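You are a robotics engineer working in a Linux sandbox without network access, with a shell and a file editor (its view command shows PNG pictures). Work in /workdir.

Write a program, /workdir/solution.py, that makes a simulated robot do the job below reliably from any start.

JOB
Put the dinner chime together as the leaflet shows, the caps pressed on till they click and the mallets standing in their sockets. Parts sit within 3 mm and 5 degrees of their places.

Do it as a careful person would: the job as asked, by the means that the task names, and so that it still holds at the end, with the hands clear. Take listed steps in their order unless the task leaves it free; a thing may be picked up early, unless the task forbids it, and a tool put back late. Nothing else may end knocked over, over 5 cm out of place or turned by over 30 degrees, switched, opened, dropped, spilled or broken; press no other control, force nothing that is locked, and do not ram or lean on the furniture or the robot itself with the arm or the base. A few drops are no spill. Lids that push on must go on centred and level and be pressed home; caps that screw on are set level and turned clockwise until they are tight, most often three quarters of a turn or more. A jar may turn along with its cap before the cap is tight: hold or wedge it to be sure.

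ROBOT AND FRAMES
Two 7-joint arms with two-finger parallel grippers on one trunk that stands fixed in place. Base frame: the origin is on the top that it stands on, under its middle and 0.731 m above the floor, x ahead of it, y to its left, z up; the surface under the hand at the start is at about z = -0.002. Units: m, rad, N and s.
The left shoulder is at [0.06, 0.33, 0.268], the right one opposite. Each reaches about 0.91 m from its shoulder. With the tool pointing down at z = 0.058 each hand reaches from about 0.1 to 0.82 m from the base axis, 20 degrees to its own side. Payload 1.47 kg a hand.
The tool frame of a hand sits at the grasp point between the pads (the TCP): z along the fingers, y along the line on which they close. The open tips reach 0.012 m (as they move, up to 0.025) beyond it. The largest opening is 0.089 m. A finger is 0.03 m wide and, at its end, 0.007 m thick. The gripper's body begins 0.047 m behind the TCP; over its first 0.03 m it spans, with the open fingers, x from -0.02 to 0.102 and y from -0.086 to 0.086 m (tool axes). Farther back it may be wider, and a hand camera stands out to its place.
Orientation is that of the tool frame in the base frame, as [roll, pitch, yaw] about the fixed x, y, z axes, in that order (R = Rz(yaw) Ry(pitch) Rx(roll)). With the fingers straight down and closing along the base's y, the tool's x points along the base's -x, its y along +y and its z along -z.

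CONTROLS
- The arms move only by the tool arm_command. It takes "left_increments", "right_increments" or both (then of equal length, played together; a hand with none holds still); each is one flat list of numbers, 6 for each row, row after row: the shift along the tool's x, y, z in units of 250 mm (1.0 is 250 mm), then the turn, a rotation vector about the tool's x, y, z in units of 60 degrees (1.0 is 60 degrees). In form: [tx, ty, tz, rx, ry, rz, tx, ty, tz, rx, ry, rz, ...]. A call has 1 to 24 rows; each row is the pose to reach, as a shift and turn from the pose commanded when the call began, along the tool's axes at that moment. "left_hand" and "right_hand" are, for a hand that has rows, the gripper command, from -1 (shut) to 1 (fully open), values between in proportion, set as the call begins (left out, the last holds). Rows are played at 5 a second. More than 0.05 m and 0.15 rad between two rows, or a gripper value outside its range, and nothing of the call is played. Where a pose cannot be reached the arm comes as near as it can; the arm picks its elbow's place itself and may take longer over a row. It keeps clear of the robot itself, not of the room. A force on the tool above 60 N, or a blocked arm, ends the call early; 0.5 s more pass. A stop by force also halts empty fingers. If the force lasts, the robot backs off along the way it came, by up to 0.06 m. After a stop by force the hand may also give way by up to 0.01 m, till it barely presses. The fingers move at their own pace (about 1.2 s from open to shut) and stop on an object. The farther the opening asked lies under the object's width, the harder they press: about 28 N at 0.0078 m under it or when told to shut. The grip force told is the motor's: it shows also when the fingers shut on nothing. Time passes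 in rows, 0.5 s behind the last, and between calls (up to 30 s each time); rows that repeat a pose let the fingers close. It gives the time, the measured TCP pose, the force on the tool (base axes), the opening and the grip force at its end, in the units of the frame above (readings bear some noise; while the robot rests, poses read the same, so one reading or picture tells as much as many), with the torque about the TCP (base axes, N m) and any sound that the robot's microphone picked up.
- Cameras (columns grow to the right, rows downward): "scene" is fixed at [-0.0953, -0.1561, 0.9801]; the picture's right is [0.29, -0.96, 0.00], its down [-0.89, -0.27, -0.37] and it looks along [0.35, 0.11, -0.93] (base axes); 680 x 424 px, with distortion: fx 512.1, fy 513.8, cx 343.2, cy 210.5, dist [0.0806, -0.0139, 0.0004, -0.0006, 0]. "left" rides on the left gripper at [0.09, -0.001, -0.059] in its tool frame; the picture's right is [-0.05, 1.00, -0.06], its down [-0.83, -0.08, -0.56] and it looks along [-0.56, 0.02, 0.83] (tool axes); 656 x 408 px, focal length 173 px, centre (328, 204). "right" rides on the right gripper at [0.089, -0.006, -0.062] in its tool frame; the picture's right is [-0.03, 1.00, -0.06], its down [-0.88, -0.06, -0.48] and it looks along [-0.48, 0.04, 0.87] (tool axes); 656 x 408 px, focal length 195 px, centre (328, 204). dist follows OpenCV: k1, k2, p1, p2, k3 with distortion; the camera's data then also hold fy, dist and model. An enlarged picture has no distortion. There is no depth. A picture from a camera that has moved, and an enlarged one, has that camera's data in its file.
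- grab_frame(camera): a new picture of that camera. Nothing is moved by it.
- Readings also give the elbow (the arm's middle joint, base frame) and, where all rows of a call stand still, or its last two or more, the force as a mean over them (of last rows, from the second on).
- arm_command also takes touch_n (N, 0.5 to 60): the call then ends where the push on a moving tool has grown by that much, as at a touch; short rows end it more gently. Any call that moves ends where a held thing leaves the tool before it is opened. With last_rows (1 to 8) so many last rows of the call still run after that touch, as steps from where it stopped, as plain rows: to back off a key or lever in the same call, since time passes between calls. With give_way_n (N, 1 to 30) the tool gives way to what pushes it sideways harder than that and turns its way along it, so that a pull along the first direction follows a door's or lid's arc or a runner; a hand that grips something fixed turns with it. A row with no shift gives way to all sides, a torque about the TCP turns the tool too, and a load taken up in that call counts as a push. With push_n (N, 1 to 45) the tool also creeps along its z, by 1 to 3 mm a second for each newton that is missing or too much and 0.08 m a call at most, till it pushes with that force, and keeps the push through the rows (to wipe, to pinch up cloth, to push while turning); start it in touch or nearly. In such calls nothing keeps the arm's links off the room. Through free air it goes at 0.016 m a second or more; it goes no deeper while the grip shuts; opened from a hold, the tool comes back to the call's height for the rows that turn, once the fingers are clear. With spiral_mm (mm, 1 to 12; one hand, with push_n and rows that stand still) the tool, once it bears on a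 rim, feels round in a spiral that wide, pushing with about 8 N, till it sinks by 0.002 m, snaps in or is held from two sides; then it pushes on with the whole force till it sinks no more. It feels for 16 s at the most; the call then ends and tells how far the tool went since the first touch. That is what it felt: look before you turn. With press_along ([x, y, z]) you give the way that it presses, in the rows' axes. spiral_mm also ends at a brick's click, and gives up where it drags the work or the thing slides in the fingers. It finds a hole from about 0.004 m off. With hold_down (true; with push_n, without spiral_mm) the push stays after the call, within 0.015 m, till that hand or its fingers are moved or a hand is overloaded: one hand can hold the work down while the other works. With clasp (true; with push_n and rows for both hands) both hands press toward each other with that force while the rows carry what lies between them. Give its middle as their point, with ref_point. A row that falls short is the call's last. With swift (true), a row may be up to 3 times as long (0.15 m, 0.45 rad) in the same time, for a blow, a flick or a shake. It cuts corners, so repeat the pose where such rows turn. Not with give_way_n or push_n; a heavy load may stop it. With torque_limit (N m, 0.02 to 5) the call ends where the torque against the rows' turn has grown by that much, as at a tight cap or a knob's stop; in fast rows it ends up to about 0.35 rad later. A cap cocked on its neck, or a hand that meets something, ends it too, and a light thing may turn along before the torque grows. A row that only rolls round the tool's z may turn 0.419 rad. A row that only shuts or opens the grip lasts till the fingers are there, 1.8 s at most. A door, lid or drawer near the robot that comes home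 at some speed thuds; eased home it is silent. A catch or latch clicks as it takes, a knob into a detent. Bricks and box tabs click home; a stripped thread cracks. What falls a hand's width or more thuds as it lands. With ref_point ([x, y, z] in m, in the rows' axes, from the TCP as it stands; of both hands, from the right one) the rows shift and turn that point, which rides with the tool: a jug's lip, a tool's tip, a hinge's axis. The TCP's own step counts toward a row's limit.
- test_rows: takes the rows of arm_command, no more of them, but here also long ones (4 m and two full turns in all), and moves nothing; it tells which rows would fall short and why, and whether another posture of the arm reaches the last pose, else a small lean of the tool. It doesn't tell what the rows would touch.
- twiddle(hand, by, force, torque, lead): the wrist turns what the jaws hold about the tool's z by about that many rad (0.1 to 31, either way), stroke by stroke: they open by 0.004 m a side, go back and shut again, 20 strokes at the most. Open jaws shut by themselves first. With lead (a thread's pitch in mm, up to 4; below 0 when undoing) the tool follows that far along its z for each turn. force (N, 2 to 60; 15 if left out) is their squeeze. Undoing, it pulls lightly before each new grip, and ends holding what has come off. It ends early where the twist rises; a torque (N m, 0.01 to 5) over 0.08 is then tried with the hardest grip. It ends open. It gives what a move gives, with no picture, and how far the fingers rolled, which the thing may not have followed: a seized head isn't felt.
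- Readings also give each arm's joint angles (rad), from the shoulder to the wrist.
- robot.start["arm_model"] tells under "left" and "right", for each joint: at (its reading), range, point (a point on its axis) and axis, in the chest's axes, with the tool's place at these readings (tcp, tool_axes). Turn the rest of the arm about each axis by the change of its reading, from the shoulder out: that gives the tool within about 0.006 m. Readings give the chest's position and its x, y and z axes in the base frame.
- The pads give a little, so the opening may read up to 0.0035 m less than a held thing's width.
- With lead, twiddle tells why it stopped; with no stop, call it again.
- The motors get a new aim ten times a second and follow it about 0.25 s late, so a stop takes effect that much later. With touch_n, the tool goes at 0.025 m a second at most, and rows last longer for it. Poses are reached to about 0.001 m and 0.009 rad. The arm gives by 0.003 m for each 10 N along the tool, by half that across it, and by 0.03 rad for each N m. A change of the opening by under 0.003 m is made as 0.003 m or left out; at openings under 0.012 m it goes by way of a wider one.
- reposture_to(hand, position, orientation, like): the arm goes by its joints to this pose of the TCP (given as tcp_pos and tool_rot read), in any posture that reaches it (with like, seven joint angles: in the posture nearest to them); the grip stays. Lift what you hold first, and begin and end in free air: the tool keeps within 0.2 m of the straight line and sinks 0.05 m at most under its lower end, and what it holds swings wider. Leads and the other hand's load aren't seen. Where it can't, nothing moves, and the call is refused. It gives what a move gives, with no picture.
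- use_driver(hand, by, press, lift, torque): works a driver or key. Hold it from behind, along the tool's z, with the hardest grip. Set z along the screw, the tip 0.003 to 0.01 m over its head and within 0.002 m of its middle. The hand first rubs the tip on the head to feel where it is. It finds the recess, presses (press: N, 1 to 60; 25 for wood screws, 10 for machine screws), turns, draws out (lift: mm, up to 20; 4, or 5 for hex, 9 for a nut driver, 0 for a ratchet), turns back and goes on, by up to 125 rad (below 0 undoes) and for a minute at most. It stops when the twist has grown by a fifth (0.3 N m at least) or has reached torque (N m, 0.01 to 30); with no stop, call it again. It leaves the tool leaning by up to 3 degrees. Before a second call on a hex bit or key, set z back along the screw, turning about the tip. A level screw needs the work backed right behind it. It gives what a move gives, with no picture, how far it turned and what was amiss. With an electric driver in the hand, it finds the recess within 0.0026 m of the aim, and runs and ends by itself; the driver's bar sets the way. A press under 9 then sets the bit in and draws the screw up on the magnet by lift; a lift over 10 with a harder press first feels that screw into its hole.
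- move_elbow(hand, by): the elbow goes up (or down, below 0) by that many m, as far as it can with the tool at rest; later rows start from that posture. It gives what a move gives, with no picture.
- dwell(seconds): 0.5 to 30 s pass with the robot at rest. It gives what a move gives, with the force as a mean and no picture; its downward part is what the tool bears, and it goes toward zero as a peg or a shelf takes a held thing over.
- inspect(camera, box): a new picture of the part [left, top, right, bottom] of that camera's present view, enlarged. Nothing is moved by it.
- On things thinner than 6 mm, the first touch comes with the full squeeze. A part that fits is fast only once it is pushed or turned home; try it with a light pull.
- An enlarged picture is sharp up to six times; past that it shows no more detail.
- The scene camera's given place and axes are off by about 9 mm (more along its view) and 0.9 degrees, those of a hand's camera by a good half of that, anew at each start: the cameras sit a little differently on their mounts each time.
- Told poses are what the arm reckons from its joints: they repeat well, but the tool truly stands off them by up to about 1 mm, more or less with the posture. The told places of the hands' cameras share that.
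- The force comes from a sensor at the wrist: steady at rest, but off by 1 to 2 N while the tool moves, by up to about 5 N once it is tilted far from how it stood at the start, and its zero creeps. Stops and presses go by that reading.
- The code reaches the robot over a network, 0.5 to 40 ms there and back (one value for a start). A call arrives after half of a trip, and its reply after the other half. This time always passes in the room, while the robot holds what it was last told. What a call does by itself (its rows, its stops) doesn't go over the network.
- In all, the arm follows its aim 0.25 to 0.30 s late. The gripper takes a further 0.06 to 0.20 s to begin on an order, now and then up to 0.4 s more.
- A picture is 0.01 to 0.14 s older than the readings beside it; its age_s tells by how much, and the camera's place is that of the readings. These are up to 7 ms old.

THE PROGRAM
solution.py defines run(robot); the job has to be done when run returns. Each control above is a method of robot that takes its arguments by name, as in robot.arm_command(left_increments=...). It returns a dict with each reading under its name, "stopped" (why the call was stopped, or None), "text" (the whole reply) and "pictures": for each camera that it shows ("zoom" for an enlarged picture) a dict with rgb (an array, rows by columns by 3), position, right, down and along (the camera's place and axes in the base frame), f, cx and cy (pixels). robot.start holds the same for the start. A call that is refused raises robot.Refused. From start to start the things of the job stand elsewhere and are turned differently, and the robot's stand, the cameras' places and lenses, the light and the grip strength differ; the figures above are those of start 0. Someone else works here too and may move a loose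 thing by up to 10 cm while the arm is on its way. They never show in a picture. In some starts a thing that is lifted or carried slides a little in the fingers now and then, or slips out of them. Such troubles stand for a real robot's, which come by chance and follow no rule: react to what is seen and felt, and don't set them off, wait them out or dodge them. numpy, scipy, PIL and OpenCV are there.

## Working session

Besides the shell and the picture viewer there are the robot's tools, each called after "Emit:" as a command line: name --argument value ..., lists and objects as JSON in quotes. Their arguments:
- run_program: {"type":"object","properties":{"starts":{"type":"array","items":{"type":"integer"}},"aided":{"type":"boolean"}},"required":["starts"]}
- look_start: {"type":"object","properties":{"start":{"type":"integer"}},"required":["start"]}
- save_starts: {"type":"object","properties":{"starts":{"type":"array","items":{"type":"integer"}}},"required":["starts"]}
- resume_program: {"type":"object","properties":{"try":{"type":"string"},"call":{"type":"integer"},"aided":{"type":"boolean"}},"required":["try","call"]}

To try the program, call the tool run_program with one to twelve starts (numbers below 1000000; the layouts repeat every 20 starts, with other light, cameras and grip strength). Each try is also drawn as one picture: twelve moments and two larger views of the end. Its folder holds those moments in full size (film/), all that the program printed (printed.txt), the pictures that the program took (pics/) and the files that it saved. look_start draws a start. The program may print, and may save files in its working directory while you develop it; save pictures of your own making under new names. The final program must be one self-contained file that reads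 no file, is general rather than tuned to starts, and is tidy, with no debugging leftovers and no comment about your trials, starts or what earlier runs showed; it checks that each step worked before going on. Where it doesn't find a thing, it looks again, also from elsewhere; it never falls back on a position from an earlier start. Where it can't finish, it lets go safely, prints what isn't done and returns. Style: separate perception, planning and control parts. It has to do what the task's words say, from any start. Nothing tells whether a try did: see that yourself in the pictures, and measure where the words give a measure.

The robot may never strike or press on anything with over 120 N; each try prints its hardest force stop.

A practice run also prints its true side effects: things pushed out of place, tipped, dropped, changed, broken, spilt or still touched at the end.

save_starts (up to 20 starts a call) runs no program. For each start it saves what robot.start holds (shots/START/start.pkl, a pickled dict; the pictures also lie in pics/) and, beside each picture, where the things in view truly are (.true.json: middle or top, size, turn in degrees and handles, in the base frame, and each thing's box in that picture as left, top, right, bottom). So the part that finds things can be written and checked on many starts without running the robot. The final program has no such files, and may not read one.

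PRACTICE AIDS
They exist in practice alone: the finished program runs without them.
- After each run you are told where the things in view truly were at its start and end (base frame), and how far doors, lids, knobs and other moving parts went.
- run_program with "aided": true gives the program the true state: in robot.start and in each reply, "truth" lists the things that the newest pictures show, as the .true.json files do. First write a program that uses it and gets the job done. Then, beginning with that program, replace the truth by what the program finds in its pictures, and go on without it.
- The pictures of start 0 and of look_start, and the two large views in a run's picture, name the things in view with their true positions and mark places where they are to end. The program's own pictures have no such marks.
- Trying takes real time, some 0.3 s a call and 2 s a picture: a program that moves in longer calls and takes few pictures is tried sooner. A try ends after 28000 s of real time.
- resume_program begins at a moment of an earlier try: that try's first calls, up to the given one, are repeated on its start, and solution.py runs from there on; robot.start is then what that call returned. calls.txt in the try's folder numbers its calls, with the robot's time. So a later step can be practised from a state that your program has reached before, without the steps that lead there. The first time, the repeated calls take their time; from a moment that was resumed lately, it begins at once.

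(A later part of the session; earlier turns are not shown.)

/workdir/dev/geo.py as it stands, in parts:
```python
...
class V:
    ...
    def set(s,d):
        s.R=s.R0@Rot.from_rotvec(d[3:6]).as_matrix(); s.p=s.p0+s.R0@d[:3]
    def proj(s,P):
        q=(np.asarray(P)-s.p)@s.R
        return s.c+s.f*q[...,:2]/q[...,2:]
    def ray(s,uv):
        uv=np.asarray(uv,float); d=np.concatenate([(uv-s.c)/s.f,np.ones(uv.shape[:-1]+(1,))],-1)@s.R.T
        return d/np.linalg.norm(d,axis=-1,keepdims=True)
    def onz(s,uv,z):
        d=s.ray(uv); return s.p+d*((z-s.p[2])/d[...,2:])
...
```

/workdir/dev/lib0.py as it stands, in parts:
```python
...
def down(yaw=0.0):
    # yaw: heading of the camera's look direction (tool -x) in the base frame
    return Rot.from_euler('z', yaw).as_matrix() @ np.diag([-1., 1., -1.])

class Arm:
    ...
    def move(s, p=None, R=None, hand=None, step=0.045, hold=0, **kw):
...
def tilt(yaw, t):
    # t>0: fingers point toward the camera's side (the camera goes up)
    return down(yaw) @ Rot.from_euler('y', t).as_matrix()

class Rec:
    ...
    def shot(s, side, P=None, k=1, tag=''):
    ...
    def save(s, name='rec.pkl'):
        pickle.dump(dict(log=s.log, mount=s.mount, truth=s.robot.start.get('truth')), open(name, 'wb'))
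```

View /workdir/dev/a.png

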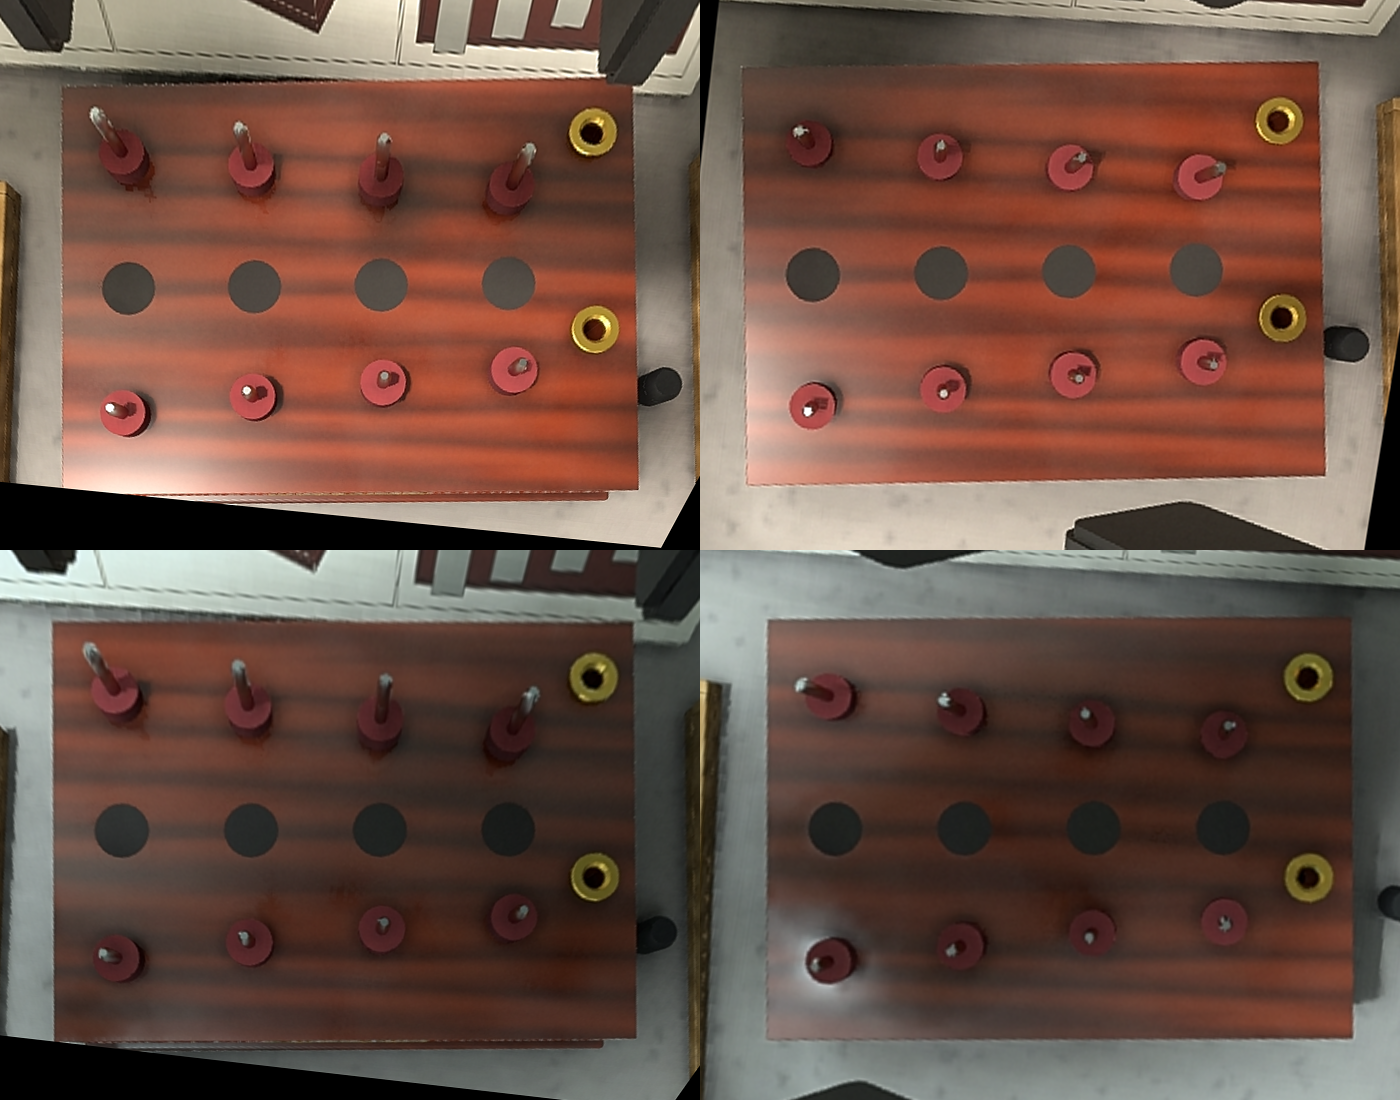

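```bash
cd /workdir/dev && cat > ba0.py <<'EOF'
from geo import *
import sys
d=pickle.load(open('../runs/004_start0/rec.pkl','rb'))
L=[e for e in d['log'] if e['tag']=='cal']
vs=[V(e['pic']) for e in L]; sd=[0 if e['side']=='right' else 1 for e in L]
yaw=np.radians(-86); c0=np.array([0.324,-0.02,0.036]); Rb=Rot.from_euler('z',yaw).as_matrix()
X=[-0.089,-0.0375,0.014,0.0655]; H=[.052,.046,.041,.036]
M=[(x,0,0,.0107,'disc') for x in X]+[(0.099,0.060,.002,.0095,'brass'),(0.099,-0.019,.002,.0095,'brass')]
M+=[(x,s*h,.006,.009,'felt') for x,h in zip(X,H) for s in(1,-1)]
def chan(v,k):
    im=cv2.GaussianBlur(v.img,(0,0),0.8); r,g,b=im[...,0],im[...,1],im[...,2]; s=r+g+b+15
    return {'disc':-(r-g)/s,'brass':(g-b)/s,'felt':(b-g)/s+0.3*(r-g)/s}[k]
for v in vs: v.ch={k:chan(v,k) for k in('disc','brass','felt')}
A=np.linspace(0,2*np.pi,40,endpoint=False); U=np.c_[np.cos(A),np.sin(A),0*A]
def trace(v,C,r,k,reach):
    uv=v.proj(C+r*U); t=np.roll(uv,-1,0)-np.roll(uv,1,0); n=np.c_[t[:,1],-t[:,0]]; n/=np.linalg.norm(n,axis=1)[:,None]
    n*=np.sign(((uv-uv.mean(0))*n).sum(1))[:,None]
    s=np.arange(-reach,reach+.01,.25); q=uv[:,None]+n[:,None]*s[None,:,None]
    pr=map_coordinates(v.ch[k],[q[...,1],q[...,0]],order=1,mode='nearest')
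    g=-gaussian_filter1d(pr,3,axis=1,order=1)*4
    i=np.clip(g.argmax(1),1,len(s)-2); j=np.arange(len(uv))
    a,b,c=g[j,i-1],g[j,i],g[j,i+1]; off=s[i]+.25*np.clip(.5*(a-c)/(a-2*b+c-1e-9),-1,1)
    ok=(b>0.012)&(i>2)&(i<len(s)-3)&(uv[:,0]>3)&(uv[:,0]<652)&(uv[:,1]>3)&(uv[:,1]<404)
    return ok,uv+n*off[:,None],n
P=np.array([c0+Rb@m[:3] for m in M]); rad=np.array([m[3] for m in M])
# coarse shift per view
shift=[]
for v in vs:
    best=None
    for dx in np.arange(-.014,.014,.001):
        for dy in np.arange(-.014,.014,.001):
            sc=0
            for k in range(6):
                a=v.proj(P[k]+[dx,dy,0]+rad[k]*.75*U[::4]);b=v.proj(P[k]+[dx,dy,0]+rad[k]*1.25*U[::4])
                sc+=np.minimum(.1,map_coordinates(v.ch[M[k][4]],a.T[::-1],order=0)-map_coordinates(v.ch[M[k][4]],b.T[::-1],order=0)).sum()
            if best is None or sc>best[0]: best=(sc,dx,dy)
    shift.append(np.array([best[1],best[2],0]))
D=np.zeros((2,6)); n=6
for it,reach in enumerate((6,4,3,2.5)):
    if it==2: n=len(M)
    obs=[(i,k,)+trace(v,P[k]+(shift[i] if it==0 else 0),rad[k],M[k][4],reach) for i,v in enumerate(vs) for k in range(n)]
    obs=[o for o in obs if o[2].sum()>25]
    def res(x,split=False):
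        for v,s in zip(vs,sd): v.set(x[6*s:6*s+6])
        Q=x[12:].reshape(-1,4)
        out=[((vs[i].proj(Q[k,:3]+Q[k,3]*U)-uv)*nn).sum(1)[ok] for i,k,ok,uv,nn in obs]
        return out if split else np.concatenate(out)
    r=least_squares(res,np.r_[D.ravel(),np.c_[P,rad][:n].ravel()],loss='soft_l1',f_scale=0.4,x_scale=1e-3)
    D=r.x[:12].reshape(2,6); Q=r.x[12:].reshape(-1,4); P[:n]=Q[:,:3]; rad[:n]=Q[:,3]
    print(it,len(obs),np.median(abs(r.fun)),np.round(D*1000,2))
res(r.x)
ax=P[3]-P[0]; yw=np.arctan2(ax[1],ax[0]); print(np.degrees(yw)); Rb=Rot.from_euler('z',yw).as_matrix()
print(np.round(np.c_[(P-[.324,-.02,0])@Rb,rad]*1000,2))
# leftover shift per view
for i,v in enumerate(vs):
    oo=[o for o in obs if o[0]==i and o[1]<6]
    f=lambda x: np.concatenate([((v.proj(P[k]+[x[0],x[1],0]+rad[k]*U)-uv)*nn).sum(1)[ok] for _,k,ok,uv,nn in oo])
    q=least_squares(f,[0,0],loss='soft_l1',f_scale=.4,x_scale=1e-3); print(i,np.round(q.x*1000,2),round(np.median(abs(q.fun)),2))
pickle.dump((D,P,rad,yw),open('ba0.pkl','wb'))
for s,k in enumerate(('right','left')):
    Rm,tm,f=d['mount'][k]; print(k,tm,tm+Rm@D[s,:3],np.round(Rm@Rot.from_rotvec(D[s,3:]).as_matrix(),3))
EOF
time python3 ba0.py
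```

```text
0 88 0.37713309846054965 [[-1.42  3.98 -3.07 -7.98  6.31  5.69]
 [-0.09  2.89 -0.58 -5.82 -4.91 -3.81]]
1 89 0.3750525308523066 [[-1.54  3.9  -3.12 -8.2   6.71  5.71]
 [-0.13  2.76 -0.64 -6.14 -4.78 -3.65]]
2 208 0.4178973745584877 [[-1.48  3.99 -2.94 -7.7   6.28  6.1 ]
 [-0.28  3.16 -0.61 -4.64 -3.99 -3.68]]
3 213 0.4363874891868606 [[-1.47  4.07 -2.8  -7.62  6.36  6.27]
 [-0.31  3.28 -0.51 -4.46 -3.94 -3.4 ]]
-85.60551933822153
[[-88.79   0.4   39.82  10.01]
 [-37.75   0.32  39.6   10.22]
 [ 13.42   0.39  39.44  10.24]
 [ 64.59   0.4   39.33  10.4 ]
 [ 97.95  59.23  41.49  10.56]
 [ 98.09 -19.28  40.64  10.41]
 [-88.84  51.97  42.56   9.46]
 [-88.73 -51.06  43.13   9.38]
 [-37.52  45.9   43.02   9.49]
 [-37.6  -45.16  43.31   9.44]
 [ 13.57  40.98  43.03   9.55]
 [ 13.49 -40.26  43.02   9.52]
 [ 64.65  36.73  42.62   9.5 ]
 [ 64.64 -35.89  43.04   9.52]]
0 [-0.12  0.11] 0.21
1 [-0.05 -0.05] 0.43
2 [-0.08 -0.09] 0.3
3 [-0.55 -0.21] 0.29
4 [0.01 0.05] 0.21
5 [-0.33  0.1 ] 0.38
6 [-0.24  0.22] 0.15
7 [-0.33 -0.08] 0.2
8 [ 0.36 -0.04] 0.2
9 [0.1  0.07] 0.31
10 [ 0.14 -0.13] 0.4
11 [ 0.47 -0.31] 0.29
12 [ 0.33 -0.08] 0.23
13 [0.13 0.03] 0.45
14 [0.14 0.11] 0.38
15 [0.09 0.22] 0.33
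right [ 0.08959643 -0.00595451 -0.06190956] [ 0.08743928 -0.00776625 -0.0662271 ] [[-0.033 -0.871 -0.49 ]
 [ 0.997 -0.063  0.046]
 [-0.071 -0.487  0.87 ]]
left [ 0.08890275 -0.00162344 -0.05900097] [ 0.08649051 -0.00219163 -0.06123018] [[-0.049 -0.825 -0.563]
 [ 0.997 -0.071  0.017]
 [-0.054 -0.561  0.826]]
real	0m7.962s
user	0m11.085s
sys	0m0.325s
```

```bash
cd /workdir && cat dev/lib0.py > solution.py; cat >> solution.py <<'EOF'

def run(robot):
    L, Rr = Arm(robot, 'left'), Arm(robot, 'right')
    rec = Rec(robot, dict(left=L, right=Rr))
    d = np.radians
    Rb = Rot.from_euler('z', d(-85.6)).as_matrix()
    def B(x, y, z): return np.array([.324, -.02, 0]) + Rb @ np.array([x, y, z]) / 1000
    def say(a, r, tag=''):
        s = a.side
        print(tag, r['clock'], s, np.round(a.p * 1000, 1), 'err', np.round((a.p - a.cp) * 1000, 1), r['stopped'], 'F', r[s + '_contact_force'], 'M', r[s + '_moment'], 'w', r[s + '_width'], r[s + '_finger_force'], [k + ':' + str(v) for k, v in r.items() if not k.startswith(('left', 'right', 'chest', 'text', 'truth', 'pict', 'stopp', 'clock')) or 'reach' in k])
    def go(a, p, R=None, tag='', hold=2, **kw):
        r = a.move(p, R, hold=hold, **kw); say(a, r, tag); return r
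    def W(w): return w / 0.089 * 2 - 1
    go(Rr, [0.34, -0.25, 0.25], down(d(-60)))
    # closeups
    for h in (20, 110):
        go(L, B(-88.8, 52, 100), down(d(h))); rec.shot('left', B(-88.8, 52, 50), 6, 'tall')
        go(L, B(-88.8, -51, 100), down(d(h))); rec.shot('left', B(-88.8, -51, 50), 6, 'short')
    go(L, [0.263, 0.231, 0.12], down(d(2)), hand=W(0.042))
    go(L, [0.263, 0.231, 0.06])
    for dx in (-0.0515, 0.0515): rec.shot('left', [0.263 + dx, 0.231, 0.018], 6, 'hole')
    go(L, [0.263, 0.231, 0.033], touch_n=5, tag='desc')
    go(L, None, hand=-1, hold=4, tag='close')
    go(L, [0.263, 0.231, 0.12])
    go(L, B(-88.8, 0.4, 110), down(d(4.4)))
    rec.shot('left', L.p + [0, 0, -0.02], 2, 'held')
    go(L, B(-88.8, 0.4, 92))
    rec.shot('left', L.p + [0, 0, -0.02], 2, 'held')
    go(L, B(-88.8, 0.4, 60), touch_n=5, step=0.002, tag='insert')
    rec.shot('left', L.p + [0, 0, -0.02], 2, 'held')
    go(L, None, push_n=8, spiral_mm=4, hold=5, tag='spiral')
    L.cp = L.p.copy()
    rec.shot('left', L.p + [0, 0, -0.02], 2, 'held')
    go(L, None, hand=W(0.04), hold=3, tag='open')
    go(L, L.p + [0, 0, 0.06])
    rec.shot('left', B(-88.8, 0, 50), 2, 'held')
    go(L, [0.3, 0.3, 0.25], down(d(30)))
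    # cap
    c = np.array([0.329, -0.212, 0.011])
    for h in (-100, -10):
        go(Rr, c + [0, 0, 0.05], down(d(h)), hand=W(0.03)); rec.shot('right', c, 6, 'cap')
    go(Rr, c + [0, 0, 0.01], touch_n=3, step=0.002, tag='touch tray')
    go(Rr, Rr.p + [0, 0, 0.005])
    go(Rr, None, hand=-1, hold=4, tag='close')
    go(Rr, c + [0, 0, 0.12])
    go(Rr, B(-88.8, 52, 120))
    go(Rr, B(-88.8, 52, 98))
    rec.shot('right', Rr.p + [0, 0, -0.025], 5, 'capheld')
    go(Rr, B(-88.8, 52, 75), touch_n=4, step=0.001, tag='cap touch')
    rec.shot('right', Rr.p + [0, 0, -0.025], 5, 'capheld')
    go(Rr, None, push_n=25, spiral_mm=4, hold=5, tag='spiral')
    Rr.cp = Rr.p.copy()
    rec.shot('right', Rr.p + [0, 0, -0.025], 5, 'capheld')
    go(Rr, None, hand=W(0.03), hold=3, tag='open')
    go(Rr, Rr.p + [0, 0, 0.03])
    go(Rr, None, hand=-1, hold=5)
    go(Rr, Rr.p + [0, 0, -0.035], touch_n=4, step=0.002, tag='top touch')
    go(Rr, None, push_n=45, hold=12, tag='press')
    Rr.cp = Rr.p.copy()
    go(Rr, Rr.p + [0, 0, 0.04], hand=W(0.03))
    rec.shot('right', B(-88.8, 52, 60), 5, 'capheld')
    # mallet closeups
    m = np.array([0.307, -0.283, 0.017]); ax = np.array([np.cos(d(5)), np.sin(d(5)), 0])
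    go(Rr, m + [0, 0, 0.13], down(d(-85)), hand=1)
    for k in (0.064, -0.05):
        go(Rr, m + ax * k + [0, -0.02, 0.06], down(d(-85))); rec.shot('right', m + ax * k, 4, 'mallet')
    # fingers, by the other camera
    go(Rr, [0.36, -0.1, 0.3], down(d(-90)), hand=W(0.02))
    go(L, [0.36, 0.1, 0.3], tilt(d(-60), d(-50)))
    rec.shot('left', [0.36, -0.1, 0.33], 3.5, 'finger')
    go(Rr, [0.36, -0.1, 0.3], down(d(0)))
    rec.shot('left', [0.34, -0.1, 0.35], 3, 'finger')
    rec.save()
EOF
```

```text
(no output)
```

Emit:
run_program --starts '[0]' --aided true

```text
start 0: the program ran to its end; ended at 100 s after 60 calls; force stops 0; side effects: none; picture: runs/005_start0/film.png
truly, at the start (base frame, m): chime box middle [0.324, -0.02, 0.031], turned -86.0 degrees; red spot tone bar middle [0.263, 0.231, 0.014], turned 92.0 degrees; yellow spot tone bar middle [0.248, 0.18, 0.014], turned 87.0 degrees; green spot tone bar middle [0.265, 0.342, 0.014], turned 86.0 degrees; blue spot tone bar middle [0.272, 0.289, 0.014], turned -85.0 degrees; chime mallet middle [0.307, -0.283, 0.017], turned -85.0 degrees; chime mallet middle [0.311, -0.337, 0.017], turned -85.0 degrees; bar cap middle [0.301, -0.168, 0.005], turned -82.0 degrees; bar cap middle [0.23, -0.241, 0.011], turned 49.0 degrees; bar cap middle [0.329, -0.212, 0.011], turned -113.0 degrees; bar cap middle [0.399, -0.219, 0.011], turned 154.0 degrees; leaflet middle [0.538, 0.011, 0.118], turned -89.0 degrees; mallet tray middle [0.313, -0.283, 0.008], turned -85.0 degrees; yellow t-shirt middle [0.468, -0.504, 0.032], its own corners (two of the hem, then the upper outer ends) [[0.459, -0.429, 0.003], [0.471, -0.497, 0.003], [0.378, -0.557, 0.003], [0.538, -0.447, 0.003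]], the middle of its top edge [0.452, -0.586, 0.006], 21% lying open; bar tray middle [0.262, 0.257, 0.004], turned -88.0 degrees; clothes basket middle [0.459, -0.502, 0.037], turned -176.0 degrees
truly, at the end (base frame, m): chime box middle [0.313, -0.017, 0.031], turned -87.0 degrees; red spot tone bar middle [0.308, 0.071, 0.049], turned 93.0 degrees; yellow spot tone bar middle [0.248, 0.18, 0.014], turned 87.0 degrees; green spot tone bar middle [0.265, 0.342, 0.014], turned 86.0 degrees; blue spot tone bar middle [0.272, 0.289, 0.014], turned -85.0 degrees; chime mallet middle [0.307, -0.283, 0.017], turned -85.0 degrees; chime mallet middle [0.311, -0.337, 0.017], turned -85.0 degrees; bar cap middle [0.301, -0.168, 0.005], turned -82.0 degrees; bar cap middle [0.23, -0.241, 0.011], turned 49.0 degrees; bar cap middle [0.369, 0.069, 0.06], turned -113.0 degrees; bar cap middle [0.399, -0.219, 0.011], turned 154.0 degrees; leaflet middle [0.538, 0.011, 0.118], turned -89.0 degrees; mallet tray middle [0.313, -0.283, 0.008], turned -85.0 degrees; bar tray middle [0.262, 0.257, 0.004], turned -88.0 degrees
]
 62.2 right [ 329.4 -212.1  130.9] err [ 0.4 -0.1 -0.1] None F [0.3, -0.1, 0.0] M [0.01, 0.05, 0.0] w 0.0141 27.8 []
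 64.5 right [369.   72.7 120.6] err [-0.   0.2  0.6] None F [-0.3, 0.1, 0.0] M [-0.03, -0.07, 0.0] w 0.0141 28.5 []
 65.7 right [369.3  72.2  99.4] err [ 0.3 -0.3  1.4] None F [0.2, -1.5, 3.1] M [-0.03, 0.01, 0.01] w 0.0141 27.7 []
cap touch 67.0 right [369.3  72.1  99.4] err [0. 0. 0.] stopped in row 4 (right hand): the force on the tool changed by as much as was asked; the commanded pose now lies on the row's line, as far along as the tool got F [0.0, -0.5, 0.8] M [0.04, 0.0, 0.01] w 0.0141 27.3 []
spiral 71.5 right [370.5  70.4  88.4] err [0. 0. 0.] stopped in row 6 (right hand): it sank and bears again, or is held from two sides; the commanded pose is now the measured one F [-0.6, -0.1, 1.5] M [-0.03, -0.03, 0.0] w 0.0141 27.9 ['the right tool went since the first touch:[0.0008, -0.0019, -0.0109]']
open 73.2 right [370.6  70.5  88.4] err [0.1 0.1 0. ] None F [0.0, 0.0, 0.2] M [-0.01, -0.02, 0.0] w 0.0294 0.0 []
 74.4 right [371.5  70.8 118.2] err [ 0.9  0.3 -0.2] None F [0.0, -0.1, 0.1] M [0.02, -0.02, 0.01] w 0.0294 0.0 []
 76.7 right [371.2  70.6 118. ] err [ 0.6  0.1 -0.4] None F [-0.1, -0.3, 0.3] M [0.03, -0.03, 0.0] w 0.0 22.9 []
top touch 80.4 right [371.8  70.5  91.2] err [0. 0. 0.] stopped in row 16 (right hand): the force on the tool changed by as much as was asked; the commanded pose now lies on the row's line, as far along as the tool got F [0.0, -0.3, 1.2] M [0.0, 0.03, 0.0] w 0.0 22.2 []
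press 83.6 right [374.1  71.8  89.7] err [ 2.3  1.3 -1.5] None F [-11.9, -18.4, 45.4] M [-0.41, 0.5, 0.11] w 0.0 21.9 []
 84.7 right [371.6  70.4 106.5] err [ -2.5  -1.4 -23.2] None F [-0.1, 0.1, 0.2] M [-0.01, -0.01, -0.01] w 0.0301 0.0 []
 87.7 right [ 304.  -284.4  123.1] err [ -3.   -1.4 -23.9] None F [0.0, -0.1, 0.0] M [0.01, -0.01, 0.01] w 0.0883 0.1 []
 89.2 right [ 368.1 -298.4   53.2] err [ -2.7  -1.  -23.8] None F [0.0, -0.4, 0.4] M [0.05, 0.0, 0.01] w 0.0883 0.1 []
 90.8 right [ 254.7 -308.4   53.6] err [ -2.5  -1.  -23.4] None F [0.2, -0.3, 0.1] M [0.04, 0.01, 0.0] w 0.0883 0.0 []
 93.4 right [ 357.3 -101.   276.4] err [ -2.7  -1.  -23.6] None F [-0.1, 0.1, 0.0] M [-0.03, -0.02, 0.0] w 0.0195 0.0 []
 96.9 left [360.1 102.8 294.2] err [ 0.1  2.8 -5.8] None F [0.0, -0.4, 0.0] M [0.04, 0.0, 0.03] w 0.04 0.1 []
 100.3 right [ 357.2 -101.2  276.3] err [ -2.8  -1.2 -23.7] None F [-0.2, -0.1, 0.2] M [0.02, -0.04, 0.0] w 0.0195 0.1 []
```

```bash
cd /workdir && cut -c1-330 runs/005_start0/printed.txt | sed -n 6,24p; python3 - <<'EOF'
import pickle, cv2, numpy as np
d=pickle.load(open('runs/005_start0/rec.pkl','rb'))
print([e['tag'] for e in d['log']])
ims=[cv2.resize(e['pic']['rgb'][:,:,::-1],None,fx=0.7,fy=0.7,interpolation=cv2.INTER_AREA) for e in d['log']]
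ims+=[ims[0]*0]*6
cv2.imwrite('dev/a.png',np.vstack([np.hstack(ims[k:k+3]) for k in range(0,12,3)]))
cv2.imwrite('dev/b.png',np.vstack([np.hstack(ims[k:k+3]) for k in range(12,21,3)]))
EOF
```

```text
 14.9 left [263.2 230.8 119.4] err [ 0.2 -0.2 -0.6] None F [0.1, -0.2, 0.1] M [0.03, 0.01, 0.0] w 0.0422 0.1 []
 16.3 left [263.1 231.2  60.1] err [0.1 0.2 0.1] None F [0.0, 0.0, 0.0] M [0.0, 0.0, 0.01] w 0.0422 0.1 []
desc 18.3 left [263.1 231.2  32.5] err [ 0.1  0.2 -0.5] None F [0.1, -0.1, 0.3] M [0.02, 0.01, 0.0] w 0.0422 0.2 []
close 20.5 left [263.1 231.1  32.6] err [ 0.1  0.1 -0.4] None F [0.2, -0.2, 0.0] M [0.03, 0.06, 0.01] w 0.0294 28.1 []
 21.8 left [262.2 231.2 120.1] err [-0.8  0.2  0.1] None F [0.1, 0.0, -1.6] M [0.01, 0.01, 0.0] w 0.0294 27.6 []
 23.6 left [317.8  68.5 109.6] err [ 0.2 -0.1 -0.4] None F [0.2, -0.1, -1.7] M [0.01, 0.03, 0.0] w 0.0294 28.1 []
 24.7 left [318.1  68.8  91.8] err [ 0.5  0.2 -0.2] None F [0.1, -0.1, -1.3] M [0.01, 0.02, 0.0] w 0.0294 28.1 []
insert 28.2 left [318.1  68.3  67.2] err [0. 0. 0.] stopped in row 15 (left hand): the force on the tool changed by as much as was asked; the commanded pose now lies on the row's line, as far along as the tool got F [0.2, -0.2, -1.6] M [0.03, 0.02, 0.0] w 0.0294 28.3 []
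spiral 42.8 left [308.1  72.3  66.4] err [-10.    4.   -0.8] None F [-0.4, -8.0, 7.4] M [0.02, 0.14, 0.29] w 0.0294 27.9 ['the left tool went since the first touch:[-0.0104, 0.0039, -0.0008]']
open 45.0 left [308.   72.6  66.5] err [-0.1  0.3  0.1] None F [0.4, -0.3, 0.1] M [0.04, 0.06, 0.0] w 0.0397 0.1 []
 46.3 left [306.2  77.5 121.1] err [-1.8  4.9 -5.4] None F [0.2, -0.4, 0.1] M [0.06, 0.02, 0.0] w 0.04 0.0 []
 48.5 left [309.  304.9 244.5] err [ 9.   4.9 -5.5] None F [0.4, -0.4, 0.0] M [0.07, 0.04, 0.0] w 0.0397 0.0 []
 50.4 right [ 329.  -212.2   61.2] err [ 0.  -0.2  0.2] None F [0.2, 0.0, 0.0] M [-0.01, 0.02, 0.0] w 0.0304 0.0 []
 53.8 right [ 329.1 -212.6   60.1] err [ 0.1 -0.6 -0.9] None F [-0.1, -0.4, 0.3] M [0.05, -0.02, -0.01] w 0.0304 0.0 []
touch tray 57.3 right [ 329.  -212.3   34.4] err [0. 0. 0.] stopped in row 15 (right hand): the force on the tool changed by as much as was asked; the commanded pose now lies on the row's line, as far along as the tool got F [0.0, -0.7, 1.2] M [0.05, 0.05, 0.0] w 0.0301 0.2 []
 58.5 right [ 329.1 -212.3   39.5] err [0.1 0.  0.1] None F [0.0, -0.2, 0.2] M [0.01, 0.01, 0.0] w 0.0304 0.1 []
close 60.6 right [ 329.1 -212.3   39.5] err [0.1 0.  0.1] None F [-0.1, -0.1, 0.2] M [0.01, -0.01, 0.0] w 0.0141 27.7 []
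 62.2 right [ 329.4 -212.1  130.9] err [ 0.4 -0.1 -0.1] None F [0.3, -0.1, 0.0] M [0.01, 0.05, 0.0] w 0.0141 27.8 []
 64.5 right [369.   72.7 120.6] err [-0.   0.2  0.6] None F [-0.3, 0.1, 0.0] M [-0.03, -0.07, 0.0] w 0.0141 28.5 []
['tall', 'short', 'tall', 'short', 'hole', 'hole', 'held', 'held', 'held', 'held', 'held', 'cap', 'cap', 'capheld', 'capheld', 'capheld', 'capheld', 'mallet', 'mallet', 'finger', 'finger']
```

View /workdir/dev/a.png

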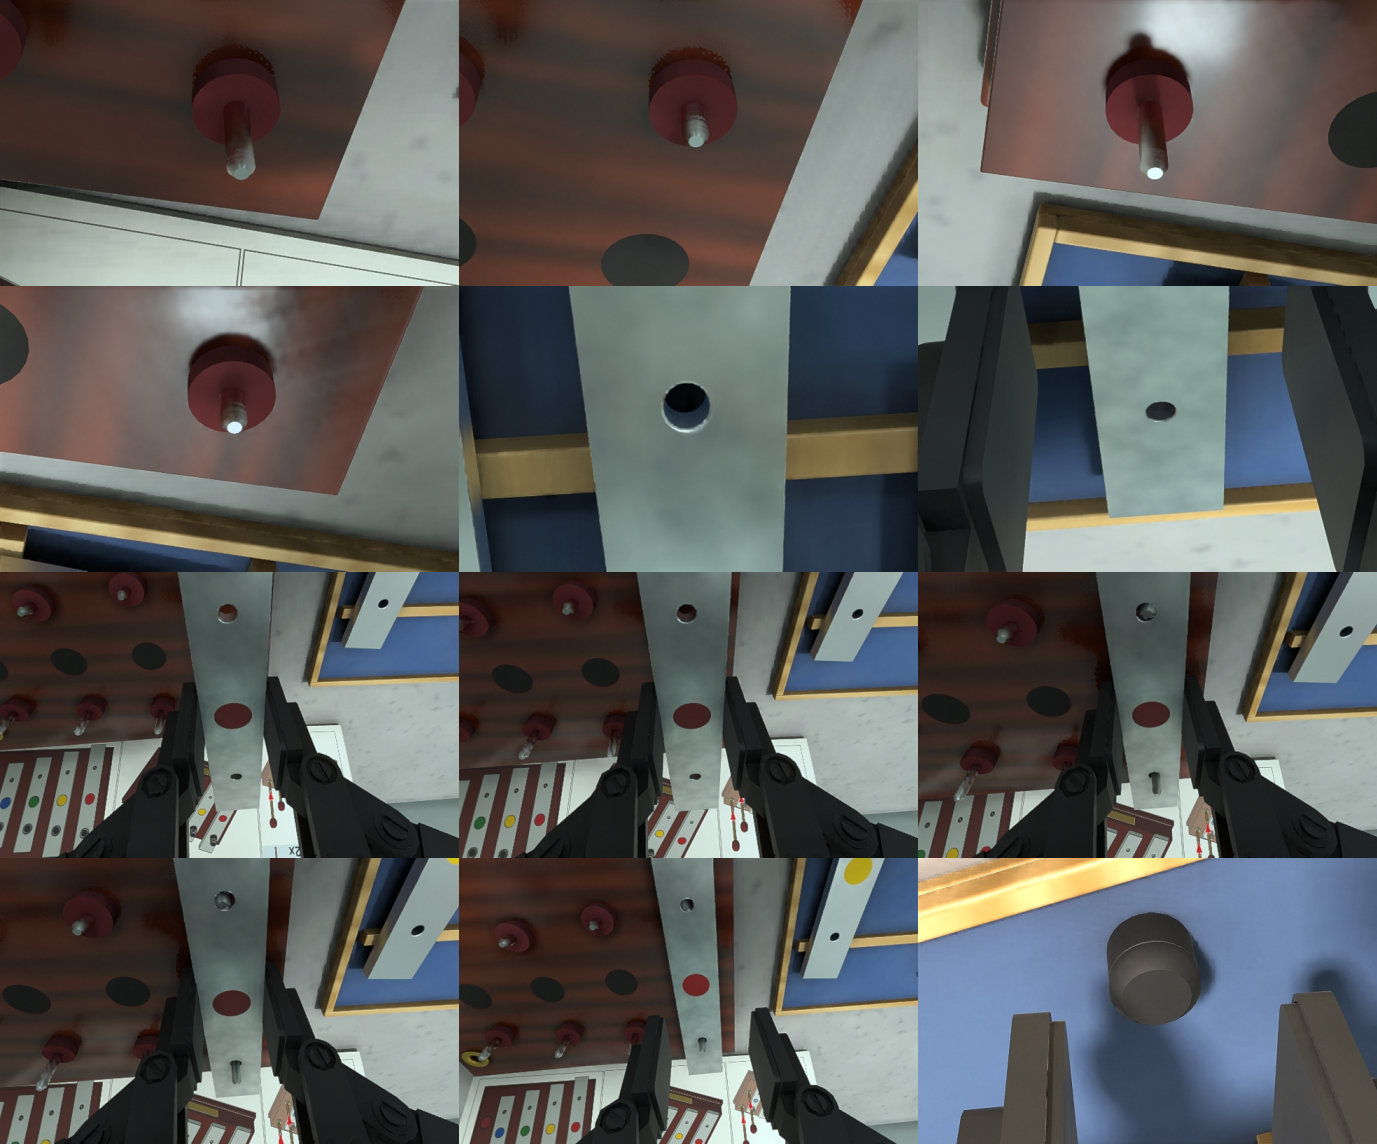

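View /workdir/dev/b.png

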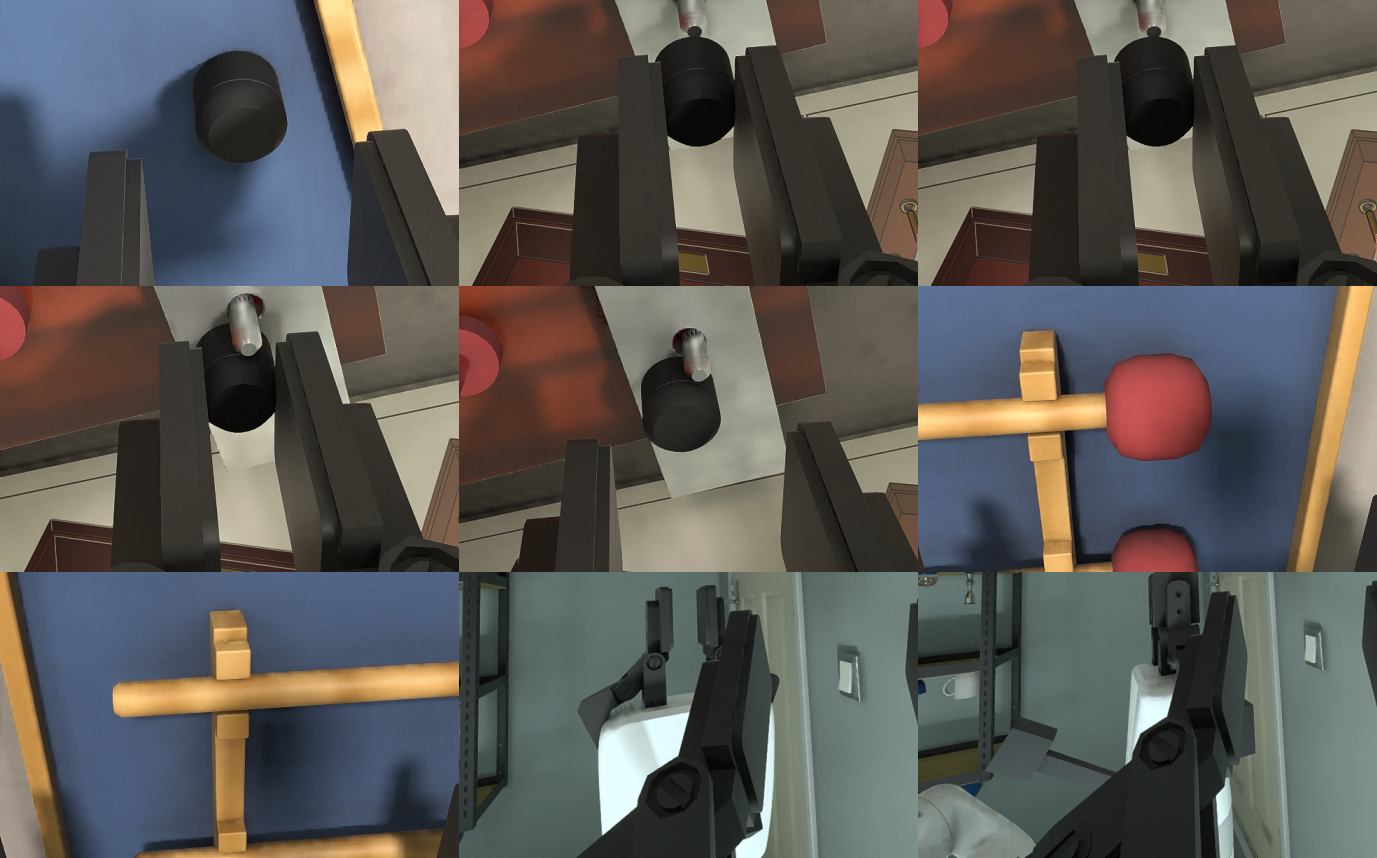

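```bash
cd /workdir/dev && cat > meas.py <<'EOF'
from geo import *
D,P,rad,yw=pickle.load(open('ba0.pkl','rb'))
d=pickle.load(open('../runs/005_start0/rec.pkl','rb'))
vs=[V(e['pic'],D[0 if e['side']=='right' else 1]) for e in d['log']]
Rb=Rot.from_euler('z',yw).as_matrix()
B=lambda x,y,z: np.array([.324,-.02,0])+Rb@np.array([x,y,z])/1000
A=np.linspace(0,2*np.pi,28); U=np.c_[np.cos(A),np.sin(A),0*A]
def show(v,C,prof,axis=None,half=105,Z=2):
    ax=np.array([0,0,1.]) if axis is None else axis
    e1=np.cross(ax,[.3,.5,.2]); e1/=np.linalg.norm(e1); e2=np.cross(ax,e1)
    im=cv2.resize(v.rgb[:,:,::-1],None,fx=Z,fy=Z,interpolation=cv2.INTER_CUBIC)
    im=(255*(im/255.)**.7).astype(np.uint8)
    for h,r in prof:
        for q in v.proj(C+ax*h/1000+r/1000*(U[:,:1]*e1+U[:,1:2]*e2)):
            x,y=((q+.5)*Z-.5).round().astype(int)
            if 0<=x<im.shape[1] and 0<=y<im.shape[0]: im[y:y+2,x:x+2]=(0,255,0)
    c=(v.proj(C+ax*np.mean([p[0] for p in prof])/1000)*Z).astype(int)
    im=cv2.copyMakeBorder(im,400,400,400,400,0); c+=400
    return im[c[1]-half*Z:c[1]+half*Z,c[0]-half*Z:c[0]+half*Z]
def tri(*a):
    M=np.zeros((3,3));b=np.zeros(3)
    for v,uv in a:
        r=v.ray(uv);Q=np.eye(3)-np.outer(r,r);M+=Q;b+=Q@v.p
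    return np.linalg.solve(M,b)
if __name__=='__main__':
    tall=[(39.3,9.3),(45,9.3),(62,2.6),(64.2,1.3)]; short=[(39.3,9.3),(45,9.3),(51,2.6),(53,1.5)]
    ims=[show(vs[0],B(-88.8,51.9,0),tall),show(vs[2],B(-88.8,51.9,0),tall),show(vs[1],B(-88.8,-51.1,0),short),show(vs[3],B(-88.8,-51.1,0),short)]
    k=1/.7
    print('tall tip',(tri((vs[0],[241*k,174*k]),(vs[2],[(1154.5-918)*k,172.5*k]))-[.324,-.02,0])@Rb*1000)
    print('short tip',(tri((vs[1],[(696-459)*k,141*k]),(vs[3],[234*k,(427-286)*k]))-[.324,-.02,0])@Rb*1000)
    h=vs[4].onz([(686-459)*k,(407-286)*k],0.0177); print(h)
    ims.append(show(vs[4],h,[(0,3.4),(-7.7,3.2)]))
    top=tri((vs[11],[(1156-918)*k,(996-858)*k]),(vs[12],[240*k,136*k])); print('cap top',top)
    cap=[(-14.4,7.86),(-3,7.86),(0,5.3)]
    ims+=[show(vs[11],top,cap),show(vs[12],top,cap)]
    ax=np.array([np.cos(np.radians(5)),np.sin(np.radians(5)),0])
    hc=vs[17].onz([(1158-918)*k,(407-286)*k],0.017); tip=vs[18].onz([113*k,(699-572)*k],0.017); print(hc,tip,np.linalg.norm(hc-tip))
    ims+=[show(vs[17],hc,[(-11.5,6),(-7,10.5),(0,11.8),(7,10.5),(11.5,5),(-18,3.95)],ax),show(vs[18],tip,[(0,3.),(1.5,3.95),(15,3.95)],ax)]
    cv2.imwrite('a.png',np.vstack([np.hstack(ims[k:k+3]) for k in (0,3,6)]))
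EOF
python3 meas.py
```

```text
tall tip [-89.15579725  52.54018441  63.74879461]
short tip [-89.16479945 -50.68782164  54.16352296]
[0.21125007 0.22950054 0.0177    ]
cap top [ 0.32877361 -0.2116809   0.0184074 ]
[ 0.372484   -0.27808438  0.017     ] [ 0.23070186 -0.28905095  0.017     ] 0.14220563167163863
```

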